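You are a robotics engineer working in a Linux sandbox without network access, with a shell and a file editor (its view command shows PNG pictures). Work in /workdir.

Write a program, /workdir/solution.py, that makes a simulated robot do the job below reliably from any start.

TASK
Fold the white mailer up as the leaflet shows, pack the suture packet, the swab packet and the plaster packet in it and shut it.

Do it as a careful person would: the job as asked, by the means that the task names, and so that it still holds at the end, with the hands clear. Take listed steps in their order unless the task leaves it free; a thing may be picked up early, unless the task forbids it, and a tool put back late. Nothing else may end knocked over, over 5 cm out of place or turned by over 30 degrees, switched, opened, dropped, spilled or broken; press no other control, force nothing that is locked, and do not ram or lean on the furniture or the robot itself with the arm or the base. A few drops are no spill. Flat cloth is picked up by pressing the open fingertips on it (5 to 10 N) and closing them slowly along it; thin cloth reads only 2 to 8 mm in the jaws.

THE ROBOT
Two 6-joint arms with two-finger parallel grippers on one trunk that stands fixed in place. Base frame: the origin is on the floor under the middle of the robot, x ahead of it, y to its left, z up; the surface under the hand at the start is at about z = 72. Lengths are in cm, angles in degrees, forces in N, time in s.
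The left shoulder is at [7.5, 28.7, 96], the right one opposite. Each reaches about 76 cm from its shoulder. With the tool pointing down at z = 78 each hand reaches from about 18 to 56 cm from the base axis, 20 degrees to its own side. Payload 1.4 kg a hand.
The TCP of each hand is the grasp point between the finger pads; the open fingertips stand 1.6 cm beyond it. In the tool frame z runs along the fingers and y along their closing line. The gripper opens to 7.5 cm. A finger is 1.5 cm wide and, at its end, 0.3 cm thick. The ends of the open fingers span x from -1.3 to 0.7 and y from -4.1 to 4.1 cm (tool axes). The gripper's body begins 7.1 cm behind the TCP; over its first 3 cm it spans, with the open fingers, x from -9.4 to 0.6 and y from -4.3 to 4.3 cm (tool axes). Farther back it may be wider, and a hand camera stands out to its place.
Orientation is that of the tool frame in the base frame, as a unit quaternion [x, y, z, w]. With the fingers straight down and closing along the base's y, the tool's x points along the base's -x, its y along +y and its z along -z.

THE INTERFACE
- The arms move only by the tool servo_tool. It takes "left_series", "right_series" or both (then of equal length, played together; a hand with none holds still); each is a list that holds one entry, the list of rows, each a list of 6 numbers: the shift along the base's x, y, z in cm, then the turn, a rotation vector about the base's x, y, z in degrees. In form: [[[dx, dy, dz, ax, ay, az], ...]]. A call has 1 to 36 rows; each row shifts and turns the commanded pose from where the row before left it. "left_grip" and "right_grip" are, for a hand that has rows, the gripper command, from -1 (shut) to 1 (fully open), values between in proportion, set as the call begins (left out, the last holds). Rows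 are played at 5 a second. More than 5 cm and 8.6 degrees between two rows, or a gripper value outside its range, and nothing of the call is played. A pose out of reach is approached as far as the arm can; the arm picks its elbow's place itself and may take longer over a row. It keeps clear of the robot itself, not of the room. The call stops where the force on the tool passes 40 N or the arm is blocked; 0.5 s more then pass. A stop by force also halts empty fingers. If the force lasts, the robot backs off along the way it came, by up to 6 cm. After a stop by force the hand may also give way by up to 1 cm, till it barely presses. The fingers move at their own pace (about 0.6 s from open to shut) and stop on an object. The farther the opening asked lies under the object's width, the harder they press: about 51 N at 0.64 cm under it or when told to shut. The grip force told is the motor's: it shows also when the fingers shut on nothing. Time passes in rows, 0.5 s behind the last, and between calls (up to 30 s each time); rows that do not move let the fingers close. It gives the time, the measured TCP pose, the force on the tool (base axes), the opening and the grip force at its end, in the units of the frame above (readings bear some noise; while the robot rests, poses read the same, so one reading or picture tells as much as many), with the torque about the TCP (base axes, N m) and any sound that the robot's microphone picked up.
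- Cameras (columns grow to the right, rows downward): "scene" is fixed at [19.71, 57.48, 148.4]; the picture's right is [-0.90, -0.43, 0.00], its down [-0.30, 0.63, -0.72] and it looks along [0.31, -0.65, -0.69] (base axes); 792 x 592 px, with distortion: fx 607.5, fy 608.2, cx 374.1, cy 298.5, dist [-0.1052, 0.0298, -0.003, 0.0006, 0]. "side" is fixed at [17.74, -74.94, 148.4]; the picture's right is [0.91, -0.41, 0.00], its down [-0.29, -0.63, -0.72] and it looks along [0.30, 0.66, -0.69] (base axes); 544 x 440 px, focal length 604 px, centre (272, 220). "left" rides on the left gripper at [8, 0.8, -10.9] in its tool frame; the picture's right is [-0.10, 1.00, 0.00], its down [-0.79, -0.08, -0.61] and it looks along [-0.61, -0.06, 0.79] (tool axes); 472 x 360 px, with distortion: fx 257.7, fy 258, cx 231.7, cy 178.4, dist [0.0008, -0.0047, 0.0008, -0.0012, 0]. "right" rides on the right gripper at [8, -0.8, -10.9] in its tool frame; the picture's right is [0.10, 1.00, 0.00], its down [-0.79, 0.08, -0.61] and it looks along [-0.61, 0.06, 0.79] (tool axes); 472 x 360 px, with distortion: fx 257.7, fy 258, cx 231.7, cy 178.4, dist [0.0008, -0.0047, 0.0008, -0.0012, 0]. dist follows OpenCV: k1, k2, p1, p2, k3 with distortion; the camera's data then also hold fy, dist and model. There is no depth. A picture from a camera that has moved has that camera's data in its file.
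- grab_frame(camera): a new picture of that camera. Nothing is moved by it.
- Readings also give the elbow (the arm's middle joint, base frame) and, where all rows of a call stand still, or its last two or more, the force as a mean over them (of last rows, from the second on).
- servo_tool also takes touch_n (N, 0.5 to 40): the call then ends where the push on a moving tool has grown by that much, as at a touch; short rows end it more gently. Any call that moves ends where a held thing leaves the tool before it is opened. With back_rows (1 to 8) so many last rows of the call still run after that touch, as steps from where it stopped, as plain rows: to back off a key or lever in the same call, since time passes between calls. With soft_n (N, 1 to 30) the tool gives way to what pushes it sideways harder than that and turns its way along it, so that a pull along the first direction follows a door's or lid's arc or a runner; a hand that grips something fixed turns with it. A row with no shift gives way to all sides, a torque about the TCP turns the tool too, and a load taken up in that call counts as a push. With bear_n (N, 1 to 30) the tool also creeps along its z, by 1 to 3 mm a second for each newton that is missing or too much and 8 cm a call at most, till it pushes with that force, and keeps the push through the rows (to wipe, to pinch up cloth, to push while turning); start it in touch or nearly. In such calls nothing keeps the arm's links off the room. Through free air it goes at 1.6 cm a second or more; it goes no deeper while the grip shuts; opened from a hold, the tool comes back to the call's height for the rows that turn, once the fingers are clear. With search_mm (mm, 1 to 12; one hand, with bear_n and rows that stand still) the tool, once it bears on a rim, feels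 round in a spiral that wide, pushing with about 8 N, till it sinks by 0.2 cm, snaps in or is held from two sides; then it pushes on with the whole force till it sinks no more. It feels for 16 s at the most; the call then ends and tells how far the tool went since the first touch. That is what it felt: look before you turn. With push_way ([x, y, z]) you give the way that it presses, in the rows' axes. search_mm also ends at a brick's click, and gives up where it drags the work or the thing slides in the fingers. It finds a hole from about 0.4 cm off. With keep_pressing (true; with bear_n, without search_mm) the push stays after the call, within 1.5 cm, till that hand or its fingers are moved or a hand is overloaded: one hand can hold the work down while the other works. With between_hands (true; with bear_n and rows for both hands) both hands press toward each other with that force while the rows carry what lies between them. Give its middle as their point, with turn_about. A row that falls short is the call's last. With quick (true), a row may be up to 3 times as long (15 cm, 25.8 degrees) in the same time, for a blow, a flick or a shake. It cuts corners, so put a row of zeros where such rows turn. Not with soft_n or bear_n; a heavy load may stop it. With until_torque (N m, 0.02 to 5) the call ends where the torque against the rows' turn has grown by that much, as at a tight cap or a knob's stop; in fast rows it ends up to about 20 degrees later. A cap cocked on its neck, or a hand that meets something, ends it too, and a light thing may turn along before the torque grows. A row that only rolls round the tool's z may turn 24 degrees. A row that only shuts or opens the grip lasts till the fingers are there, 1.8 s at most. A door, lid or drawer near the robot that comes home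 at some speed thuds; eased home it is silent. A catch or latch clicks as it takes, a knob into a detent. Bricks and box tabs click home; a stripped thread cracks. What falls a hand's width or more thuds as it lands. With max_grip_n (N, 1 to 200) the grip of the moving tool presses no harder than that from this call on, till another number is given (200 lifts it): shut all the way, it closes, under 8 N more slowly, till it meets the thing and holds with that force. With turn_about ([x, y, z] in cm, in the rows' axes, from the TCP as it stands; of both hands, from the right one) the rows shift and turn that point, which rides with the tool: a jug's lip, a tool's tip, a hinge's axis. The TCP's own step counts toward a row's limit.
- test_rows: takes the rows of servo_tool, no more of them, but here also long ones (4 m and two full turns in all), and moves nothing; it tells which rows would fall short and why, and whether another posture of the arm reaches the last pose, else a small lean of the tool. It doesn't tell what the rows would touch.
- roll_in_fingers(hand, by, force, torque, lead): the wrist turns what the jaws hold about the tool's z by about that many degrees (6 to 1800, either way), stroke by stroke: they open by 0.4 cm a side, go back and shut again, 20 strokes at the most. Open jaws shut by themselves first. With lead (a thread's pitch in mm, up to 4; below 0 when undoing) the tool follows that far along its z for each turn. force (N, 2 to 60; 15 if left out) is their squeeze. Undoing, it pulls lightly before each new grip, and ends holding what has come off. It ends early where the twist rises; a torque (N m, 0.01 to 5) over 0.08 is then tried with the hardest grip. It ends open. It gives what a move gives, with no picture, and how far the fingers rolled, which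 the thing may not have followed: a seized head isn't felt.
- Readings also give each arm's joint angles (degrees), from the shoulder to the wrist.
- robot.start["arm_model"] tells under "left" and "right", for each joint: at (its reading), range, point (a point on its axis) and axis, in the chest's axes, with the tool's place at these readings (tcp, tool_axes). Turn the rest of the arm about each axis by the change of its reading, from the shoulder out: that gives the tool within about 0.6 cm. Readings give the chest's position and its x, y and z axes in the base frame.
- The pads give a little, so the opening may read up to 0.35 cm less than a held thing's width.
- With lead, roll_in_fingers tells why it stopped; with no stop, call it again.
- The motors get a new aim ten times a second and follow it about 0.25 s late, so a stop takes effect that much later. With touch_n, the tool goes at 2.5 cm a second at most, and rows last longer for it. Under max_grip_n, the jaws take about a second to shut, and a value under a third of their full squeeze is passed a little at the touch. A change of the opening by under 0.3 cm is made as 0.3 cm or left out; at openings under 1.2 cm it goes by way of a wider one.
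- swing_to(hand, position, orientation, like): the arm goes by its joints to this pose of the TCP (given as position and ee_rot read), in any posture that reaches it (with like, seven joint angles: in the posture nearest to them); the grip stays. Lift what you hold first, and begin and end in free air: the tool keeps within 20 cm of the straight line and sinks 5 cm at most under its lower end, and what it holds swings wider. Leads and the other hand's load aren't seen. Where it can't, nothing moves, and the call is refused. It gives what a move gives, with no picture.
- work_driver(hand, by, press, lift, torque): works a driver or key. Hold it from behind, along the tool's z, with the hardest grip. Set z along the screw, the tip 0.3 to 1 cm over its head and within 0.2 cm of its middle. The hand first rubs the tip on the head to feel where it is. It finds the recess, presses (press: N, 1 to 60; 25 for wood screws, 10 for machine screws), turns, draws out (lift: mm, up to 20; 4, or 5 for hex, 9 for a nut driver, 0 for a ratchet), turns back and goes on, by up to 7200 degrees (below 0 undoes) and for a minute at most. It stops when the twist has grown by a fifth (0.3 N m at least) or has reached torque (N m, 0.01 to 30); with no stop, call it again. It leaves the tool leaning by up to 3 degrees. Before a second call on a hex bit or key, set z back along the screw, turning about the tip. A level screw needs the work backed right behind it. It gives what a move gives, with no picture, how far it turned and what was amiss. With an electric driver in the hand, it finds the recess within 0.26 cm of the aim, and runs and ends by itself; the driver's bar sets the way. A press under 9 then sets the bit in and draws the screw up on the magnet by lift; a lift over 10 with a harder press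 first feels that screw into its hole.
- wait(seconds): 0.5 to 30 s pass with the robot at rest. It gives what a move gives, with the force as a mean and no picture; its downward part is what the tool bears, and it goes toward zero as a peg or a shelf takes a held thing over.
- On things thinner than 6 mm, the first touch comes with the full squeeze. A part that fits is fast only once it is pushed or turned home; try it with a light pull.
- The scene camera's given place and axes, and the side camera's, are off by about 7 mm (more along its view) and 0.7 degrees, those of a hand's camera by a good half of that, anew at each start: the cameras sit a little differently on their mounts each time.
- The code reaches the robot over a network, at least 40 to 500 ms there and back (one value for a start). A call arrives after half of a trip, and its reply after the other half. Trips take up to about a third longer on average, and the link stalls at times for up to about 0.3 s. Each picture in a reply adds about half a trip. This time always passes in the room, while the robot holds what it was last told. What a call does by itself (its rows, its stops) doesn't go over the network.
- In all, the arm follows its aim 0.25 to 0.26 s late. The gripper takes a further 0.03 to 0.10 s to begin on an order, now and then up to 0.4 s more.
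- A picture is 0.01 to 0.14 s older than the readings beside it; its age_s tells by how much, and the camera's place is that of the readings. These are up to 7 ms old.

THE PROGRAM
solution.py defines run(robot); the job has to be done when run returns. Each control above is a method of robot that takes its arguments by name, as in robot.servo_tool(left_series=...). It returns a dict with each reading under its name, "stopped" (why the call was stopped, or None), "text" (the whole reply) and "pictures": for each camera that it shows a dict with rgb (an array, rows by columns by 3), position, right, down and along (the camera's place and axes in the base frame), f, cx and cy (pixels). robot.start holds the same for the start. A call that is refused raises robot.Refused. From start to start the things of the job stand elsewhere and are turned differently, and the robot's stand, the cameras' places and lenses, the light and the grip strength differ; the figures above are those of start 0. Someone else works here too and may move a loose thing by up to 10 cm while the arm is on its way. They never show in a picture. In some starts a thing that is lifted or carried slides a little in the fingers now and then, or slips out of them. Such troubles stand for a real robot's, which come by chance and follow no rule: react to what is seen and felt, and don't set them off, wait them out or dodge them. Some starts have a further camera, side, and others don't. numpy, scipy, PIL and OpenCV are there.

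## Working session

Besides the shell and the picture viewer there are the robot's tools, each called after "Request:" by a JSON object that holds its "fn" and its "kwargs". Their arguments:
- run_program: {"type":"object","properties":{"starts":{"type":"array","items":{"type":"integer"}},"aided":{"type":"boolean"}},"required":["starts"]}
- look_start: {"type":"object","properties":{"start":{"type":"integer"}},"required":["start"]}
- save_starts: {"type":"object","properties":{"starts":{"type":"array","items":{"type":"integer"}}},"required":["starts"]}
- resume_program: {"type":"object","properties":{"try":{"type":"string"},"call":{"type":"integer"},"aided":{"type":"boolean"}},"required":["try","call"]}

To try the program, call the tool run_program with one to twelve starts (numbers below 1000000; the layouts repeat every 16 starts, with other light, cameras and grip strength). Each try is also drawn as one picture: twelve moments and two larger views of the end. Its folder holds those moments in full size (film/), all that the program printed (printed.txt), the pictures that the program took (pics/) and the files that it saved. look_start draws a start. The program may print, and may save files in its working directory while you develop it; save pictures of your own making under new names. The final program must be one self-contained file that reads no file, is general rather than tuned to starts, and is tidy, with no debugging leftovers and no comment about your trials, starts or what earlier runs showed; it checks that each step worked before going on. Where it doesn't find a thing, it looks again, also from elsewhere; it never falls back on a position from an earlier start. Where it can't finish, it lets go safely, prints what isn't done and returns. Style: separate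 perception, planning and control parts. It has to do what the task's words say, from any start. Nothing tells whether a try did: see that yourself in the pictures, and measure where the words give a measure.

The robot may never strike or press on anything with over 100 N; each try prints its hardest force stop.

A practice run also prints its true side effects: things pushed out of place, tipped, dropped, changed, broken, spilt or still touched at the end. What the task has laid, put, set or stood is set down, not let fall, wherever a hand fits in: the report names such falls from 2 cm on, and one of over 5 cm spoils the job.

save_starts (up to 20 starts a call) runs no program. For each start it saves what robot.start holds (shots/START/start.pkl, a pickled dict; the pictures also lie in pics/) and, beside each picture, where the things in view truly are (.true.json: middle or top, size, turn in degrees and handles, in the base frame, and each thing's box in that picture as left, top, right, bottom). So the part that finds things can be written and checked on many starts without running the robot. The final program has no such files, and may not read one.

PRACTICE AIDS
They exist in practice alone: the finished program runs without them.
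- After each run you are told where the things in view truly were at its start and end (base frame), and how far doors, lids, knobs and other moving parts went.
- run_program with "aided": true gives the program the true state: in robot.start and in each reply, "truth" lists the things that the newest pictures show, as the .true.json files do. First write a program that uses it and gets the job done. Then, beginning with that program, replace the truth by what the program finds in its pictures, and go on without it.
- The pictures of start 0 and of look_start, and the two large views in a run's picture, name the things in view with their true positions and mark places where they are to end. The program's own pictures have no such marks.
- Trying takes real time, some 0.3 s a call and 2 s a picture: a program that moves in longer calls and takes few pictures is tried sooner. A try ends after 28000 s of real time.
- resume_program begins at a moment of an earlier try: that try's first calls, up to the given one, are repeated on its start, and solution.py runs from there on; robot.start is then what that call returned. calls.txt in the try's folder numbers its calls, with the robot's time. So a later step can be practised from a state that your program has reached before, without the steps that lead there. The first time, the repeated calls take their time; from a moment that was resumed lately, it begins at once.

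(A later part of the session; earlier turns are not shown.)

```bash
cd /workdir; cat src/70_job*
```

```text
# ======================================================================================
# The job
# ======================================================================================

SIDE_PIN = (0, 18, CARD), posture(90, 38), 22, OPEN     # on a side wall that still lies flat
FLOOR_PIN = (-1, 3.6, CARD), posture(90, 30, 8), 15
STEEP_PIN = (0, 4.2, CARD), posture(90, 13), 15         # clear of a side wall that is half raised
SQUARE = np.array([88, 87.3])       # front and back wall: farther in they bar a side wall's top, farther out their ears do


class Job(Moves):
    def __init__(self, robot):
        super().__init__(robot)
        self.station = None     # the pose (x, y, yaw) in which the mailer is worked on
        self.bare = None        # the cells of the table's map on which a packet may be put
        self.packets = {packet.name: packet for packet in PACKETS}      # those outside the box
        self.put_aside = set()  # names of packets
        self.doubts = dict.fromkeys(SIDES, 3)       # goes that a side wall gets while its tabs aren't heard to click
        self.other_dips = cycle((0, -1, 1))         # so that a pinch that fails isn't repeated just so
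        self.stirred = {}       # creases that were worked on since the last survey, and their likely folds

    def fold(self, name):
        return self.mailer.folds[name]

    def do(self):
        self.achieve("finding the blank", lambda: self.station is not None, self.get_bearings)
        for side in SIDES:
            self.work("creasing an inner wall", lambda: self.mailer.bend(side) > 15, self.crease_inner_wall, side, tries=5)
        self.work("raising the front wall", lambda: self.fold(FRONT) > 72, self.raise_front_wall)
        self.work("raising the back wall", lambda: self.fold(BACK) > 70, self.raise_back_wall, tries=5)
        self.station[0] = max(self.station[0], LEAST_X)
        for side in SIDES:
            self.work("folding the ears in", lambda: not self.open_ears(side), self.fold_ears, side)
        for side in (RIGHT, LEFT):
            self.work("locking a side wall", lambda: self.is_seated(side), self.lock_side_wall, side, tries=6)
        for name in list(self.packets):
            self.work(f"packing the {name}", lambda: name not in self.packets, self.pack, name, tries=6)
        self.work("shutting the lid", self.is_shut, self.shut)

    def achieve(self, what, done, step, *arguments, tries=4):
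        """Repeats a step till its result is seen."""
        for _ in range(tries):
            if done():
                return
            try:
                step(*arguments)
            except Trouble as trouble:
                print(f"{what}: {trouble}")
                self.recover()
        if not done():
            raise GiveUp(what)

    def work(self, what, done, step, *arguments, tries=4):
        """The same for a step that needs the mailer at the work place."""
        def in_place():
            self.achieve("laying the mailer straight", self.is_in_place, self.put_in_place, tries=24)
            step(*arguments)

        self.achieve(what, done, in_place, tries=tries)

    def recover(self):
        if self.station is not None:
            self.back_off(*SIDES)
            try:
                self.survey(*SIDES)
            except Trouble as trouble:
                raise GiveUp("finding the mailer again") from trouble

    # ---- Looking

    def get_bearings(self):
        """Finds the blank, calibrates the arms and cameras on it, and chooses the work place."""
        crew = self.crew
        crew.swing(*map(parked, SIDES), openings=dict.fromkeys(SIDES, OPEN))
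        blank = self.search_blank()
        views = [self.look_from(*calibration_looks(blank, side), parked(side)) for side in SIDES]
        self.mailer = calibrate_arms([crew.hands[side].arm for side in SIDES], views, blank)
        if self.mailer is None:
            raise Trouble("the hands' cameras disagree about the blank")
        for name in crew.fixed_cameras:
            view = crew.look(name)
            aim_roughly(view, self.mailer, 3.2)
            if fit_edges([view], self.mailer, (8, 5, 3, 3), camera=(1, 1)).support.sum() > 100:
                crew.fixed_poses[name] = view.position, view.axes
        views = self.look_over_table()
        self.bare = bare_table(views, self.mailer) | cells_under([packet.corners() for packet in self.known_packets()], 3)
        edge = max(table_edge(view, self.mailer) for view in views)
        self.bare &= MAP_X > edge + 1
        self.station = np.array([np.clip(edge + HALF_DEPTH + 1, 36, 43), 0, 0])
        self.stand_by(*SIDES)
        self.survey(*SIDES)

    def search_blank(self):
        fits = [find_blank(self.crew.look(name)) for name in self.crew.fixed_cameras]
        if max(fit.support.sum() for fit in fits) < 120:
            fits += [find_blank(view) for side in SIDES for view in self.look_from(*table_looks(side))]
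        best = max(fits, key=lambda fit: fit.support.sum())
        if best.support.sum() < 60:
            raise Trouble("the blank is not in sight")
        return best.mailer

    def look_over_table(self):
        """Notes where the packets are that can be seen from afar; gives the hands' views."""
        views = [view for side in SIDES for view in self.look_from(*table_looks(side))]
        fixed = [self.crew.look(name) for name in self.crew.fixed_poses]
        for name, packet in self.packets.items():
            found, _ = min((find_packet(view, packet) for view in views + fixed), key=lambda match: match[1])
            self.packets[name] = found or replace(packet, x=np.nan)
        return views

    def survey(self, *sides):
        """Measures the mailer's place and folds with the cameras of these hands, which stand by."""
        views = [self.crew.look(side) for side in sides]
        fit = track_mailer(views, self.mailer, self.stirred)
        if fit.share < 0.62 and len(sides) > 1:
            views += self.look_from(*(second_look(facing_robot(self.mailer), side) for side in sides))
            self.stand_by(*sides)
            fit = track_mailer(views, self.mailer, self.stirred)
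        if fit.share < 0.5:
            raise Trouble("the mailer is not seen clearly")
        self.mailer, self.stirred = fit.mailer, {}

    # ---- The packets

    def known_packets(self):
        return [packet for packet in self.packets.values() if not np.isnan(packet.x)]

    def reach_for(self, name):
        """Brings a hand over a packet, till its camera shows the packet where it was expected. Gives the grasp."""
        for _ in range(6):
            if np.isnan(self.packets[name].x):
                self.look_over_table()
            packet = self.packets[name]
            if np.isnan(packet.x):
                raise Trouble(f"the {name} is not in sight")
            side = LEFT if packet.y > 0 else RIGHT
            arm = self.crew.hands[side].arm
            grasp = packet_grasp(arm, side, packet)
            if grasp is None:
                self.packets[name] = self.rake(side, packet)
                continue
            for height in (0, 9):
                found, misfit = find_packet(*self.look_from(raised(backed(grasp[0], 9), height)), packet)
                if found:
                    break
            self.packets[name] = found or replace(packet, x=np.nan)
            if found and np.hypot(found.x - packet.x, found.y - packet.y) < (1.5 if misfit < 0.3 else 0.7):
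                if abs(wrapped(found.yaw - packet.yaw, 180)) < 12:
                    return moved_along(grasp[0], packet, found), grasp[1]
        raise Trouble(f"the {name} can't be reached")

    @contextmanager
    def carrying(self, name):
        """Holds a packet; if the way fails with the packet still in the fingers, it is put back."""
        grasp, pitch = self.reach_for(name)
        packet = self.packets[name]
        try:
            self.take_packet(packet, grasp)
            yield grasp, pitch
        except Trouble:
            if abs(self.crew.hands[grasp.side].opening - packet.width) < 0.8:
                self.crew.swing(raised(grasp, 9))
                self.set_down(packet, grasp)
            raise

    def move_aside(self, name, needed):
        with self.carrying(name) as (grasp, pitch):
            side, packet = grasp.side, self.packets[name]
            others = [other for other in self.known_packets() if other.name != name]
            spot = packet_spot(self.crew.hands[side].arm, side, packet, pitch, needed, others, self.bare)
            self.set_down(packet, laid_down(side, spot, pitch))
            self.packets[name] = spot
            self.put_aside.add(name)
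        self.crew.swing(parked(side))

    def pack(self, name):
        side, level = LEFT, CARD + PACKET_HEIGHT * (len(PACKETS) - len(self.packets))
        try:
            with self.carrying(name) as (grasp, pitch):
                side = grasp.side
                self.crew.follow(replace(raised(grasp, 9), pace=2))
                self.put_in(side, replace(self.packets[name], level=level), pitch)
        except Trouble as trouble:
            print(f"packing the {name}: {trouble}")
            self.recover()
        if shows_inside(self.look_inside(side), self.mailer, replace(self.packets[name], level=level)):
            del self.packets[name]
        self.stand_by(*SIDES)
        self.survey(*SIDES)

    # ---- The work place

    def is_in_place(self):
        """The side walls are locked in a narrower range of places than the rest of the work needs."""
        x, y, yaw = self.mailer.pose - self.station
        slack = 1.7 if all(map(self.is_seated, SIDES)) else 1
        return self.fold(FRONT) > 55 and -1 < x < 1.6 * slack and abs(y) < 2.5 * slack and abs(wrapped(yaw)) < 5.5 * slack

    def put_in_place(self):
        """One step toward the work place: the way is cleared, the front wall raised, and the mailer slid by that."""
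        needed = needed_room(self.mailer, self.station)
        in_the_way = [name for name in self.packets if self.is_in_the_way(name, needed)]
        for name in in_the_way:
            self.achieve(f"moving the {name} aside", lambda: not self.is_in_the_way(name, needed), self.move_aside, name, needed)
        if not in_the_way:
            arms = {side: hand.arm for side, hand in self.crew.hands.items()}
            if self.fold(FRONT) > 55:
                way, arrived = slide_by_front_wall(arms, self.mailer, self.station)
                self.make_room_for(way[0].side)
                self.slide(way, arrived)
            elif pinch := front_wall_pinch(arms, self.mailer):
                self.make_room_for(pinch.side)
                self.stirred[FRONT] = 23 if self.fold(FRONT) < 15 else 80
                self.pinch_fold(replace(pinch, dip=pinch.dip + next(self.other_dips)), self.fold(FRONT))
            else:
                side = LEFT if self.mailer.y > 0 else RIGHT
                self.make_room_for(side)
                self.drag(side, shift_into_reach(arms, self.mailer, self.station))
        self.stand_by(*SIDES)
        self.survey(*SIDES)

    def make_room_for(self, side):
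        self.crew.swing(parked(-side))

    def is_in_the_way(self, name, needed):
        packet = self.packets[name]
        return np.isnan(packet.x) or lies_in(packet, core(needed) if name in self.put_aside else needed)

    # ---- Folding

    def crease_inner_wall(self, side):
        """While the wall lies flat: bends it up a little, so that a finger gets under it later."""
        self.stirred[part(side, "inner wall")] = 22
        self.pinch_fold(Pinch(side, (0, 16.3), 180, 1, 6.2, pitch=(5, 10), most_inset=0.6, bite=12), self.mailer.bend(side))
        self.survey(side)

    def push(self, side, way, name, likely):
        self.stirred[name] = likely
        self.push_along(*way(self.place(side)))
        self.survey(side)

    def raise_front_wall(self):
        with self.pinned(RIGHT, *SIDE_PIN):
            self.push(LEFT, front_wall_way, FRONT, 80)

    def raise_back_wall(self):
        with self.pinned(RIGHT, *SIDE_PIN):
            if self.fold(BACK) < 8:
                self.stirred[BACK] = 15
                self.pinch_fold(Pinch(LEFT, (HALF_DEPTH, 10.8), 90, 1, 6.0, tilt=42), self.fold(BACK))
                self.survey(LEFT)
            if self.fold(BACK) >= 8:
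                self.push(LEFT, back_wall_way, BACK, 78)
        self.survey(*SIDES)

    def open_ears(self, side):
        return [name for name in ("front ear", "back ear") if self.fold(part(side, name)) < 66]

    def fold_ears(self, side):
        with self.pinned(-side, *(FLOOR_PIN if self.mailer.is_locked(-side) else SIDE_PIN)):
            for name in self.open_ears(side):
                self.push(side, front_ear_way if name == "front ear" else back_ear_way, part(side, name), 78)
        self.survey(*SIDES)

    def draw_walls_square(self, side):
        """Has a hand hold the front and back walls upright by its side's ears. Lifts it again if that fails."""
        ears, outer = [part(side, "front ear"), part(side, "back ear")], part(-side, "outer wall")
        self.pin(-side, *STEEP_PIN)
        if not (hold_ears := self.draw_front_wall(side)):
            self.lift_off_ears(side)
        self.unpin(-side)
        if hold_ears:
            wall, opening = 84, EAR_SPAN
            self.push_along(*back_wall_upright_way(self.place(-side), min(self.fold(BACK) - 5, 55)),
                            meanwhile=partial(hold_ears, wall, opening))
            for _ in range(5):
                self.stirred.update({FRONT: 87, BACK: 87, outer: self.fold(outer), **dict.fromkeys(ears, 82)})
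                self.survey(-side)
                short = SQUARE - [self.fold(FRONT), self.fold(BACK)]
                if np.abs(short).max() < 2.2:
                    return True
                if short.max() > 9 or opening < 4.5:
                    break
                short = np.clip(short, -4, 7)
                wall, opening = wall + short[0], opening - 0.107 * short.sum()
                hold_ears(wall, opening)
            self.lift_off_ears(side)
        self.stirred.update({FRONT: 74, BACK: 68, **dict.fromkeys(ears, 76)})
        self.survey(-side)
        return False

    @contextmanager
    def walls_square(self, side):
        self.come_over_ears(side)
        with self.holding(side, self.let_go_of_ears):
            if not any(self.draw_walls_square(side) for _ in range(3)):
                raise Trouble("the walls don't come square")
            yield

    def raise_side_wall(self, side):
        with self.pinned(-side, *FLOOR_PIN):
            self.stirred.update({part(side, "outer wall"): 32, part(side, "inner wall"): self.fold(part(side, "inner wall"))})
            self.lift_side_wall(side)
        self.survey(*SIDES)

    def is_seated(self, side):
        return self.mailer.is_locked(side) and self.doubts[side] <= 0

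    def lock_side_wall(self, side):
        outer, top, inner = (part(side, name) for name in ("outer wall", "wall top", "inner wall"))
        for other in SIDES:
            if self.fold(part(other, "outer wall")) < 20:
                self.work("folding the ears in", lambda: not self.open_ears(other), self.fold_ears, other)
        self.work("raising a side wall", lambda: self.fold(outer) > 18, self.raise_side_wall, side)
        with self.pinned(-side, *FLOOR_PIN) if self.mailer.is_locked(-side) else self.walls_square(-side):
            locked = {outer: 90, top: 90, inner: 90}
            self.stirred.update(locked)
            self.roll_side_wall(side)
            self.mailer = self.mailer.with_folds({outer: 51, top: 42, inner: 66})   # unless it locks
            self.doubts[side] -= 1
            if self.seat_side_wall(side):
                self.mailer, self.stirred, self.doubts[side] = self.mailer.with_folds(locked), {}, 0
            self.stand_by(side)
        self.stirred.update({FRONT: 84, BACK: 84})
        self.survey(*SIDES)

    # ---- Shutting

    def is_shut(self):
        return self.fold(BACK) + self.fold(LID) > 176 and self.fold(TUCK) > 75

    def fold_wing(self, side):
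        self.hold_lid(-side)
        self.stirred.update({LID: self.fold(LID), part(side, "lid wing"): 94})
        with self.holding(-side, lambda holder: self.let_go_of_lid(holder, self.fold(TUCK))):
            self.push_along(*wing_way(self.place(side)))
        self.survey(*SIDES)

    def fold_tuck_flap(self):
        self.pin_side_wall(RIGHT)
        with self.holding(RIGHT, self.let_go_of_side_wall):
            self.hold_lid(LEFT)
            self.stirred.update({LID: 15, TUCK: 54})
            self.bend_tuck_flap(LEFT)
        self.survey(*SIDES)

    def shut(self):
        for side in SIDES:
            self.work("folding a wing in", lambda: self.fold(part(side, "lid wing")) > 86, self.fold_wing, side)
        self.work("folding the tuck flap", lambda: self.fold(TUCK) > 40, self.fold_tuck_flap)
        self.stirred.update({LID: 91, TUCK: 90})
        if self.fold(LID) < 55:
            self.pin_side_wall(RIGHT)
            with self.holding(RIGHT, self.let_go_of_side_wall):
                self.lower_lid(LEFT)
        else:
            self.come_onto_lid(LEFT)
        self.press_lid_home(LEFT)
        self.survey(*SIDES)


def run(robot):
    job = Job(robot)
    try:
        job.do()
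        print("The mailer is folded, packed and shut.")
    except GiveUp as step:
        print(f"Not done: {step}, and what comes after it.")
    with suppress(Trouble):
        job.crew.swing(*map(parked, SIDES), openings=dict.fromkeys(SIDES, OPEN))
```

```bash
cd /workdir; cat src/60_moves*
```

```text
# ======================================================================================
# Control: the moves of the hands on the mailer and the packets
# ======================================================================================

SIDE_WALL_U = -1.5      # where the fingers work on a side wall, clear of the standing lid
LID_V = -1.5            # ... and on the lid
LID_PITCH = 35          # of a hand at the standing lid, which is near the end of its reach
ROLLING = 3.2           # the opening of fingers that roll a side wall over


class Moves:
    def __init__(self, robot):
        self.crew = Crew(robot)
        self.mailer, self.pins = None, {}

    def place(self, side):
        return Place(self.mailer, side)

    def pinch_fold(self, pinch, now):
        """Rolls up a flap that is folded by `now`, without pulling on the rest of the blank."""
        crew, side, root = self.crew, pinch.side, pinch.root(now)
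        hand, dip = crew.hands[side], pinch.dip if now < 5 else -1

        def pressing(share, opening, force=24, pace=STEADY, dip=0):
            return hand.eased(pinch.waypoint(self.mailer, root, share, opening, force, pace, dip))

        first = pressing(0, OPEN, 0, SLOW, dip)
        crew.swing(raised(first, 8), openings={side: OPEN})
        crew.approach(raised(first, 1.5))
        crew.follow(first, replace(first, push=24 * DOWN))
        root[:2] = self.place(side).local(hand.point(first.at))[:2]
        crew.follow(pressing(0, OPEN - 0.6, pace=0.1, dip=dip), openings={side: 0},
                    max_grip_n=pinch.bite if now < 5 else 9, rest=3)
        if now < 20:
            crew.follow(pressing(0.5, hand.opening - 0.3), pressing(1, hand.opening - 0.8, 16))
        else:
            for share in (0.17, 0.33, 0.5, 0.67, 0.83, 1, 1, 1, 1, 1):
                narrower = max(hand.opening - 0.9, 0)
                crew.follow(pressing(share, max(hand.opening - 0.5, 0), 24 - 8 * share), openings={side: narrower}, max_grip_n=12)
        for share, force in ((0.9, 5), (0.7, 2), (0.4, 0)):
            wider = min(hand.opening + 2, OPEN)
            crew.follow(pressing(share, wider, force, 2), openings={side: wider}, max_grip_n=200)
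            root += 0.3 * pinch.inward
        crew.follow(raised(pressing(0.2, OPEN, 0), 1.5), raised(pressing(0.1, OPEN, 0, 2), 9), openings={side: OPEN})
        self.stand_by(side)

    def stand_by(self, *sides):
        mailer = facing_robot(self.mailer, 8)
        self.crew.swing(*(standby(Place(mailer, side)) for side in sides), openings=dict.fromkeys(sides, OPEN))

    def pin(self, side, point, turn, force=20, opening=0):
        """Holds the mailer down with the fingertips."""
        crew, at = self.crew, self.place(side)
        goal = at(point, turn, SLOW, at=lowest(turn))
        crew.swing(raised(goal, 12), openings={side: opening})
        crew.approach(replace(raised(goal, 1.5), pace=STEADY))
        crew.follow(goal, replace(goal, push=force * DOWN))
        self.pins[side] = point, turn, goal.at, force

    def unpin(self, side):
        _, turn, corner, _ = self.pins.pop(side)
        at = self.place(side)
        goal = at(at.local(self.crew.hands[side].point(corner)), turn, SLOW, at=corner)
        self.crew.follow(goal, raised(goal, 1.5), replace(raised(goal, 12), pace=FAST))
        self.stand_by(side)

    @contextmanager
    def holding(self, side, let_go):
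        """While one hand holds, the other works. After trouble, that one backs off before the first lets go."""
        try:
            yield
        except Trouble:
            self.back_off(-side)
            raise
        finally:
            let_go(side)

    def pinned(self, side, *how):
        self.pin(side, *how)
        return self.holding(side, self.unpin)

    def push_along(self, there, back, meanwhile=lambda: None):
        side = there[0].side
        self.crew.swing(there[0], openings={side: 0})
        self.crew.follow(*there, rest=4)
        meanwhile()
        self.crew.follow(*back)
        self.stand_by(side)

    def drag(self, side, shift):
        """Presses the fingertips on the middle of the flat blank and draws it along the table."""
        turn = posture(145)
        self.pin(side, MIDDLE, rotation([0, 0, -side * self.mailer.yaw]) @ turn, 10, OPEN)
        first = Waypoint(side, self.crew.hands[side].point(lowest(turn)), self.crew.hands[side].pose()[1],
                         9 * DOWN + 3 * unit(shift), lowest(turn), 0.8)
        last = replace(first, point=first.point + shift)
        self.mailer = self.mailer.moved_to(*self.mailer.pose + 0.8 * shift)
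        self.crew.follow(first, last, replace(last, push=3 * DOWN))
        self.unpin(side)

    def look_from(self, *poses):
        """The views of the hands' cameras from these poses."""
        views = []
        for goal in poses:
            self.crew.swing(goal, openings={goal.side: OPEN})
            views.append(self.crew.look(goal.side))
        return views

    def come_over_ears(self, side):
        at = self.place(side)
        self.crew.swing(at((-4, 19, 16), posture(180, 10, -30)), at((-2, 14, 11), EDGES_DOWN), openings={side: OPEN})

    def draw_front_wall(self, side):
        """Presses the edge of one finger on the front ear and draws the front wall upright by it.

        Gives a move that lays both fingers on the ears, or None if the finger has slipped off.
        """
        crew, at, hand, folds = self.crew, self.place(side), self.crew.hands[side], self.mailer.folds
        first, *way = (on_front_ear(at, *now) for now in np.linspace((folds[FRONT], folds[part(side, "front ear")]), (84, 84), 4))
        crew.approach(replace(first, point=first.point + at.axes @ [-1, 0, 2.2], pace=STEADY), raised(first, 1),
                      openings={side: EAR_SPAN}, max_grip_n=200)
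        crew.follow(replace(first, push=at.axes @ [1.5, 0, 0]), replace(first, push=at.axes @ [3, 0, -8]))
        higher = np.clip(hand.point(first.at)[2] - first.point[2], -0.5, 0.5)
        if (hand.point(first.at) - first.point) @ at.axes[:, 0] < -0.9:
            return None
        crew.follow(*(replace(raised(goal, higher), push=at.axes @ push) for goal, push in zip(way, ([3, 0, -11], [2, 0, -14], [0, 0, -14]))))
        off = hand.point(first.at) - raised(way[-1], higher).point

        def hold_ears(wall, opening):
            goal = raised(on_both_ears(at, wall, opening), higher)
            crew.follow(replace(goal, push=19 * DOWN), openings={side: opening}, max_grip_n=15)

        return hold_ears if off[2] > -0.7 and abs(off @ at.axes[:, 0]) < 1.4 else None

    def lift_off_ears(self, side):
        at, hand = self.place(side), self.crew.hands[side]
        goal = at(at.local(hand.point(EDGE)), EDGES_DOWN, SLOW, at=EDGE)
        self.crew.follow(goal, replace(raised(goal, max(TABLE_Z + 9 - goal.point[2], 0)), pace=0.7))

    def let_go_of_ears(self, side):
        at = self.place(side)
        self.lift_off_ears(side)
        self.crew.follow(at((-2, 14, 11), EDGES_DOWN, 2))
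        self.crew.swing(at((-4, 19, 16), posture(180, 10, -30)))
        self.stand_by(side)

    def lift_side_wall(self, side):
        """Takes the inner wall by its faces and lifts it, which raises the outer wall."""
        crew, at = self.crew, self.place(side)
        outer, top, inner = (part(side, name) for name in ("outer wall", "wall top", "inner wall"))
        now, bent = self.mailer.folds[outer], self.mailer.bend(side)

        def at_wall(rise, bend, lever, gap=0.0, opening=0.0, pace=STEADY):
            turn = posture(180, 28, max(rise + bend, 35) - 90)
            point = at.behind(inner, (SIDE_WALL_U, 16.3 + lever), gap, {outer: rise, top: 0, inner: bend})
            return at(np.maximum(point, [-np.inf, -np.inf, 0.7]), turn, pace, at=fingertip(turn, -1, opening))

        bend = max(bent, 35 - now)
        first = at_wall(now, bent, 8.5, 1.5, 3.2)
        crew.swing(raised(first, 6), openings={side: 3.2})
        crew.approach(raised(first, 1.5))
        crew.follow(first, at_wall(now, bent, 5.2, 1.2, 3.2), at_wall(now, bend, 4.5, 0, 3.2), at_wall(now, bend, 2.5, 0, 3.2))
        crew.follow(at_wall(now + 12, bend, 2.5, opening=0.3), openings={side: 0}, max_grip_n=12, rest=3)
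        if crew.hands[side].opening < 0.1:
            raise Trouble("the inner wall is not between the fingers")
        most = np.clip(105 - bent, 50, 72)
        crew.follow(*(at_wall(rise, min(np.interp(rise, (15, most), (bend, max(bent, 20))), 112 - rise), 2.5, opening=0.3)
                      for rise in steps(min(now + 20, most), most, 10)))
        crew.follow(at_wall(40, max(bent, 15), 3.5, 0.5, 4), openings={side: 4}, max_grip_n=200)
        crew.follow(at_wall(40, max(bent, 15), 9, 1.5, 4, 2))
        self.stand_by(side)

    def astride(self, side, v, z, force=0, pace=0.7):
        """Waypoint of fingers on both sides of a side wall."""
        return self.place(side)((SIDE_WALL_U, v, z), posture(180, 28), pace, force * DOWN)

    def on_outer_wall(self, side, v, z, lean, inward=0, down=0, pace=0.5, opening=ROLLING):
        """Waypoint of the lower one of two leaning fingers; the upper one reaches over the wall's top."""
        turn = posture(180, 28, -lean)
        return self.place(side)((SIDE_WALL_U, v, z), turn, pace, (0, -inward, -down), fingertip(turn, -1, opening))

    def roll_side_wall(self, side):
        """Pushes the outer wall upright and begins to roll the inner wall over the ears."""
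        crew, at, leaning = self.crew, self.place(side), posture(180, 28, -58)
        outer, inner = part(side, "outer wall"), part(side, "inner wall")

        def behind(name, v, rise, finger, opening):
            return at(at.behind(name, (SIDE_WALL_U, v), 0.1, {outer: rise}), leaning, at=fingertip(leaning, finger, opening))

        if self.mailer.bend(side) > 80:
            now = self.mailer.folds[outer]
            up = [behind(outer, 14.5, rise, -1, ROLLING) for rise in steps(now, max(now, 80), 15)]
            outside = replace(up[0], point=up[0].point + at.axes @ [0, 2.5, 0.5], pace=2)
            crew.swing(backed(outside, 5), openings={side: ROLLING})
            crew.approach(outside)
        else:
            up = [behind(inner, 18.5, rise, 1, ROLLING) for rise in (60, 75, 80)]
            outside = at((SIDE_WALL_U, 24.5, 3.3), leaning, 2)
            crew.swing(raised(outside, 8), openings={side: 0})
            crew.approach(outside)
            crew.follow(at((SIDE_WALL_U, 18.5, 1.4), leaning), *(behind(inner, 18.5, rise, 1, 0) for rise in (28, 45)))
        crew.follow(*up, self.on_outer_wall(side, 9.4, 5.2, 58, 2), openings={side: ROLLING}, rest=2, max_grip_n=200)

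    def press_ridge(self, side, home):
        """The upper finger presses right on the wall's narrow top, so that its crease gives and not only the inner wall's.

        The hand rights itself as it presses, which makes the inner wall help.
        """
        crew, on_ridge = self.crew, self.on_outer_wall(side, 9.6, 3.6, 58, 0, 12)
        crew.follow(self.on_outer_wall(side, 9.6, 4.5, 58, 0, 6), on_ridge)
        _, v, z = self.place(side).local(crew.hands[side].point(on_ridge.at))
        for lean, opening, lower, force in ((58, ROLLING, 0.4, 28), (50, 2.7, 0.1, 27), (42, 2.2, -0.1, 26)):
            with suppress(FellShort):
                crew.follow(self.on_outer_wall(side, v, z - lower, lean, 1.5, force, opening=opening), openings={side: opening})
            if crew.clicks >= home:
                break
        crew.follow(self.on_outer_wall(side, 9.5, 3.4, lean - 3, 0, 6, 2, opening))
        crew.follow(self.on_outer_wall(side, 9.6, 3, 25, 0, 2, STEADY), openings={side: ROLLING})

    def stroke_side_wall(self, side, opening, home):
        """Squeezes the two layers of a side wall together and slides down them, which draws the tabs into their slots.

        So light a squeeze comes out differently each time, and is taken anew till the fingers can slide with it.
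        """
        crew, hand = self.crew, self.crew.hands[side]
        crew.follow(self.astride(side, 8.7, 1.6), openings={side: 2})
        for _ in range(5):
            crew.follow(self.astride(side, 9, 1.6), openings={side: 1.5})
            crew.grip(side, opening)
            if crew.clicks >= home:
                return
            if 7 < hand.squeeze < 18:
                break
            opening -= 0.04 * (hand.squeeze <= 7)
        with suppress(FellShort):
            crew.follow(hand.eased(self.astride(side, 9, 1.3, min(2 * hand.squeeze, 30)), 11.3), rest=3)
        crew.follow(self.astride(side, 9, hand.point()[2] - TABLE_Z, 5))

    def seat_side_wall(self, side):
        """Works on a rolled side wall till its tabs click home. Tells whether both did."""
        crew, home = self.crew, self.crew.clicks + 2
        for attempt in range(3):
            if attempt:
                crew.follow(self.astride(side, 8.4, 2.2), openings={side: ROLLING})
                crew.follow(self.on_outer_wall(side, 9.6, 3.4, 25, 1, pace=STEADY), self.on_outer_wall(side, 9.4, 5, 58, 2, pace=STEADY))
            self.press_ridge(side, home)
            crew.follow(self.astride(side, 8.2, 1.6))
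            for opening in (0.79, 0.76):
                if crew.clicks < home:
                    self.stroke_side_wall(side, opening, home)
            if crew.clicks >= home:
                break
        for opening, v in ((3.5, 8.7), (5.5, 8.5), (OPEN, 8.5)):
            crew.follow(self.astride(side, v, 2.8), openings={side: opening})
        crew.follow(self.astride(side, 8.5, 7), self.astride(side, 9, 11), self.astride(side, 14, 14, pace=FAST))
        return crew.clicks >= home

    def slide(self, way, arrived):
        """Takes the standing front wall between the fingers and slides the mailer along by it."""
        crew, first, last = self.crew, way[0], way[-1]
        crew.swing(raised(first, 8), openings={first.side: 5})
        crew.approach(replace(backed(first, 4), pace=2), first)
        if not 0.1 < crew.grip(first.side, 0, 25) < 1:
            raise Trouble("the front wall is not between the fingers")
        self.mailer = arrived
        crew.follow(*(raised(goal, 0.2) for goal in way), last)
        crew.grip(first.side, 5, rest=2)
        crew.follow(backed(last, 4), replace(raised(last, 8), pace=FAST))

    def check_hold(self, side, packet):
        if abs(self.crew.hands[side].opening - packet.width) > 0.8:
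            raise Trouble(f"the {packet.name} is not in the fingers")

    def take_packet(self, packet, grasp):
        crew = self.crew
        crew.approach(replace(backed(grasp, 3), pace=2))
        crew.follow(grasp)
        crew.grip(grasp.side, 0, 10)
        self.check_hold(grasp.side, packet)
        crew.follow(raised(grasp, 4))
        self.check_hold(grasp.side, packet)

    def set_down(self, packet, goal):
        crew = self.crew
        crew.approach(replace(raised(goal, 4), pace=2))
        self.check_hold(goal.side, packet)
        crew.follow(goal)
        crew.grip(goal.side, OPEN, 10, rest=2)
        crew.follow(raised(goal, 3), replace(backed(goal, 9), pace=2))

    def rake(self, side, packet):
        """Draws a packet that is too far off toward the hand's shoulder."""
        x, y, _ = [packet.x, packet.y, 0] - self.crew.hands[side].arm.points[0]
        at, turn = Place(Mailer(packet.x, packet.y, np.degrees(np.arctan2(y, x))), side), posture(180, 44)
        far = max(at.local(corner)[0] for corner in packet.corners())
        behind, near = at((far + 2, 0, 0.8), turn), at((far - 9, 0, 0.8), turn)
        self.crew.swing(backed(raised(behind, 4), 8), raised(behind, 4), openings={side: 3})
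        self.crew.follow(behind, near, raised(near, 8))
        x, y, _ = at((-9, 0, 0), turn).point
        return replace(packet, x=x, y=y)

    def put_in(self, side, packet, pitch):
        """Lays the packet that a hand holds into the box, at its level."""
        crew, at, turn = self.crew, self.place(side), posture(90, max(pitch, -5), 17)
        above = at((-1, 0.5, 11), turn, 2, at=PADS)
        crew.swing(at((-3, 27, 11), turn, at=PADS))
        self.check_hold(side, packet)
        crew.approach(above)
        self.check_hold(side, packet)
        crew.follow(at((1.5 - 0.2 * packet.level, 0.5, 1.9 + packet.level), turn, at=PADS))
        crew.grip(side, packet.width + 0.8, 10, rest=2)
        crew.follow(replace(above, pace=STEADY))

    def look_inside(self, side):
        crew, at, turn = self.crew, self.place(side), posture(90, 13, 15)
        crew.follow(at((-1.5, 0.5, 12), turn, 2, at=PADS), openings={side: 5.5}, max_grip_n=200)
        view = crew.look(side)
        crew.follow(at((-3, 16, 14), turn, FAST, at=PADS))
        return view

    def on_tuck_flap(self, side, fold, lid=None, gap=0.0, v=2, push=(0, 0, 0), pace=STEADY):
        """Waypoint of fingers that hold the tuck flap from above, if it and the lid were folded so."""
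        at, folds = self.place(side), self.mailer.folds
        lid = folds[LID] if lid is None else lid
        point = at.behind(TUCK, (23.7 + gap, v), -CARD / 2, {TUCK: fold, LID: lid})
        return at(point, posture(90, LID_PITCH, folds[BACK] + lid + fold - 90), pace, push)

    def hold_lid(self, side):
        """Comes to the tuck flap from the side, edge on, and grips it."""
        crew, now = self.crew, self.mailer.folds[TUCK]
        crew.swing(self.place(side)((0, 19, 22), posture(90, LID_PITCH)), self.on_tuck_flap(side, now, gap=2, v=15), openings={side: 5})
        crew.approach(self.on_tuck_flap(side, now, gap=2, v=11.5))
        hold = self.on_tuck_flap(side, now)
        crew.follow(self.on_tuck_flap(side, now, gap=2, v=4, pace=1.5), hold)
        if crew.grip(side, 0, 40) < 0.1:
            raise Trouble("the tuck flap is not between the fingers")
        if (crew.hands[side].point() - hold.point) @ hold.turn[:, 2] > 1:
            raise Trouble("the fingers have sunk to the tuck flap's crease")
        crew.follow(replace(hold, push=8 * DOWN))

    def let_go_of_lid(self, side, fold, lid=None):
        crew = self.crew
        crew.follow(self.on_tuck_flap(side, fold, lid))
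        crew.grip(side, 4.5, rest=2)
        crew.follow(self.on_tuck_flap(side, fold, lid, 2.5, 3), self.on_tuck_flap(side, fold, lid, 2.5, 16, pace=2))
        crew.swing(self.place(side)((-2, 19, 21), posture(90, LID_PITCH)))
        self.stand_by(side)

    def bend_tuck_flap(self, side):
        """With the tuck flap in the fingers: folds it, then eases the lid's stiff crease by leaning the lid forward."""
        now, lid = self.mailer.folds["tuck flap"], self.mailer.folds["lid"]
        self.crew.follow(*(self.on_tuck_flap(side, fold, np.interp(fold, (40, 120), (lid, -28)), push=np.interp(fold, (30, 60), (8, 2)) * DOWN)
                           for fold in [*steps(now, 120, 10), 90, 65]))
        self.crew.follow(*(self.on_tuck_flap(side, 58 - 0.6 * fold, max(fold, lid), push=(-onward, 0, -4))
                           for fold, onward in ((0, 0), (10, 3), (20, 3), (30, 2), (38, 1))))
        self.let_go_of_lid(side, 56, max(16, lid))

    def on_side_wall(self, side, point, opening, push=(0, 0, 0), pace=SLOW):
        """Waypoint of the upper one of two leaning fingers."""
        turn = posture(180, 28, -50)
        return self.place(side)(point, turn, pace, push, fingertip(turn, 1, opening))

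    def pin_side_wall(self, side):
        """Holds the box down with one fingertip on top of a side wall; the other one finds the wall's outer face."""
        crew, top = self.crew, np.array([1, 8.7, HEIGHT + CARD])
        crew.swing(self.on_side_wall(side, top + [0, 6, 5], 1.2), openings={side: 1.2})
        crew.approach(self.on_side_wall(side, top + [0, 1.2, 0.5], 1.2, pace=STEADY))
        crew.follow(self.on_side_wall(side, top, 1.2), self.on_side_wall(side, top, 1.2, (0, -1, -16)))

    def let_go_of_side_wall(self, side):
        """The wall is wedged between the fingers, so they stop pressing before they open, and open before they rise."""
        crew = self.crew
        top = self.place(side).local(crew.hands[side].point(self.on_side_wall(side, np.zeros(3), 1.2).at))
        for opening, height, force in ((1.2, 0, 2), (2.7, 0.3, 0), (4.2, 0.5, 0)):
            crew.follow(self.on_side_wall(side, top + [0, 0, height], opening, force * DOWN, STEADY), openings={side: opening})
        crew.follow(*(self.on_side_wall(side, top + shift, 4.2, pace=pace)
                      for shift, pace in (([0, 0.6, 1.2], SLOW), ([0, 2.5, 3], STEADY), ([0, 7, 5], FAST))))
        self.stand_by(side)

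    def on_lid(self, side, lid, lean, opening, gap=0.0, force=3):
        """Waypoint of the rear finger on the lid, if that leant by `lid` from the upright."""
        at, turn = self.place(side), posture(90, LID_PITCH, lean)
        point = at.behind("lid", (17.5, LID_V), gap, {"lid": lid + 90 - self.mailer.folds["back wall"]})
        return at(point, turn, 0.6, force * DOWN, fingertip(turn, -1, opening))

    def lower_lid(self, side, radius=9.55):
        """One finger keeps the tuck flap bent just enough to pass the front wall while the other brings the lid down."""
        crew, at, hand = self.crew, self.place(side), self.crew.hands[side]
        back = self.mailer.folds["back wall"] - 90
        now, bent = back + self.mailer.folds["lid"], self.mailer.folds["tuck flap"]
        hinge = at.behind("lid", (11.72, LID_V), -CARD / 2, {})

        def polar(which):
            u, _, z = at.local(hand.point(fingertip(hand.pose()[1], which, hand.opening) * [1, side, 1])) - hinge
            return np.hypot(u, z), np.degrees(np.arctan2(-u, z))

        turn, widest = posture(90, LID_PITCH), 5.8
        over = [at(at.behind("tuck flap", (26.4, LID_V), 0, {"tuck flap": fold, "lid": now - back + 0.15 * (fold - bent)}),
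                   turn, 0.6, rotation([0, -30, 0]) @ [0, 0, -2], fingertip(turn, 1, widest)) for fold in steps(bent, 108, 12)]
        first = replace(over[0], push=np.zeros(3))
        crew.swing(replace(first, point=first.point + at.axes @ [0, 12, 2.5]), openings={side: widest})
        crew.approach(replace(raised(first, 2), pace=2))
        crew.follow(first, *over[1:])
        inward, onward = 2.3, 1.5
        for angles in ((52, 60, 68, 75, 81, 85, 85), (75, 70, 70, 81, 85, 85)):
            for angle in angles:
                turn, about_hinge = posture(90, LID_PITCH, np.clip(angle - 66, 0, 14)), rotation([0, -angle, 0])
                opening = max(hand.opening - 0.4, 4.4)
                crew.follow(at(hinge + about_hinge @ [0, 0, radius], turn, 0.7, about_hinge @ [-onward, 0, -inward],
                               fingertip(turn, 1, opening)), openings={side: opening})
                distance, reached = polar(1)
                inward = np.clip(inward + 1.2 * (distance - radius) - 0.15, -1, 4.5)
                onward = np.clip(onward + 0.3 * (angle - reached), 0, 7)
            if polar(-1)[1] > 61:
                break
            radius, inward, onward = radius - 0.5, inward + 0.5, 1.5
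        else:
            raise Trouble("the lid does not come down")
        crew.follow(self.on_lid(side, 71, 14, 5.4, force=6), openings={side: 5.4})
        crew.follow(self.on_lid(side, 74, 3, 6, force=6), self.on_lid(side, 78, 0, 7, force=6), openings={side: 7})

    def come_onto_lid(self, side):
        goal = self.on_lid(side, self.mailer.folds[BACK] + self.mailer.folds[LID] - 90, 0, 7, force=0)
        self.crew.swing(raised(goal, 8), openings={side: 7})
        self.crew.follow(goal)

    def press_lid_home(self, side):
        shut = self.on_lid(side, 90, 0, 7)
        self.crew.follow(shut, replace(shut, push=12 * DOWN), rest=3)
        self.crew.follow(shut, self.on_lid(side, 90, 0, 7, 2, 0), replace(self.on_lid(side, 90, 0, 7, 10, 0), pace=2))
        self.stand_by(side)

    def back_off(self, *sides):
        """Lets go of whatever these hands hold or press, and takes them up and out of the way."""
        for side in sides:
            hand = self.crew.hands[side]
            hand.forget_plan()
            here = Waypoint(side, hand.point(), hand.pose()[1], np.zeros(3), TIP, STEADY)
            clear = backed(here, 4)
            clear = replace(raised(clear, max(TABLE_Z + 14 - clear.point[2], 0)), pace=2)
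            opening = min(hand.opening + 2.5, OPEN)
            for goal in (here, backed(here, 4), clear) if here.point[2] < TABLE_Z + 16 else ():
                with suppress(Trouble):
                    self.crew.follow(goal, openings={side: opening}, max_grip_n=200)
        for side in sorted(sides, key=lambda side: -side * self.crew.hands[side].point()[1]):
            with suppress(Trouble):
                self.stand_by(side)
```

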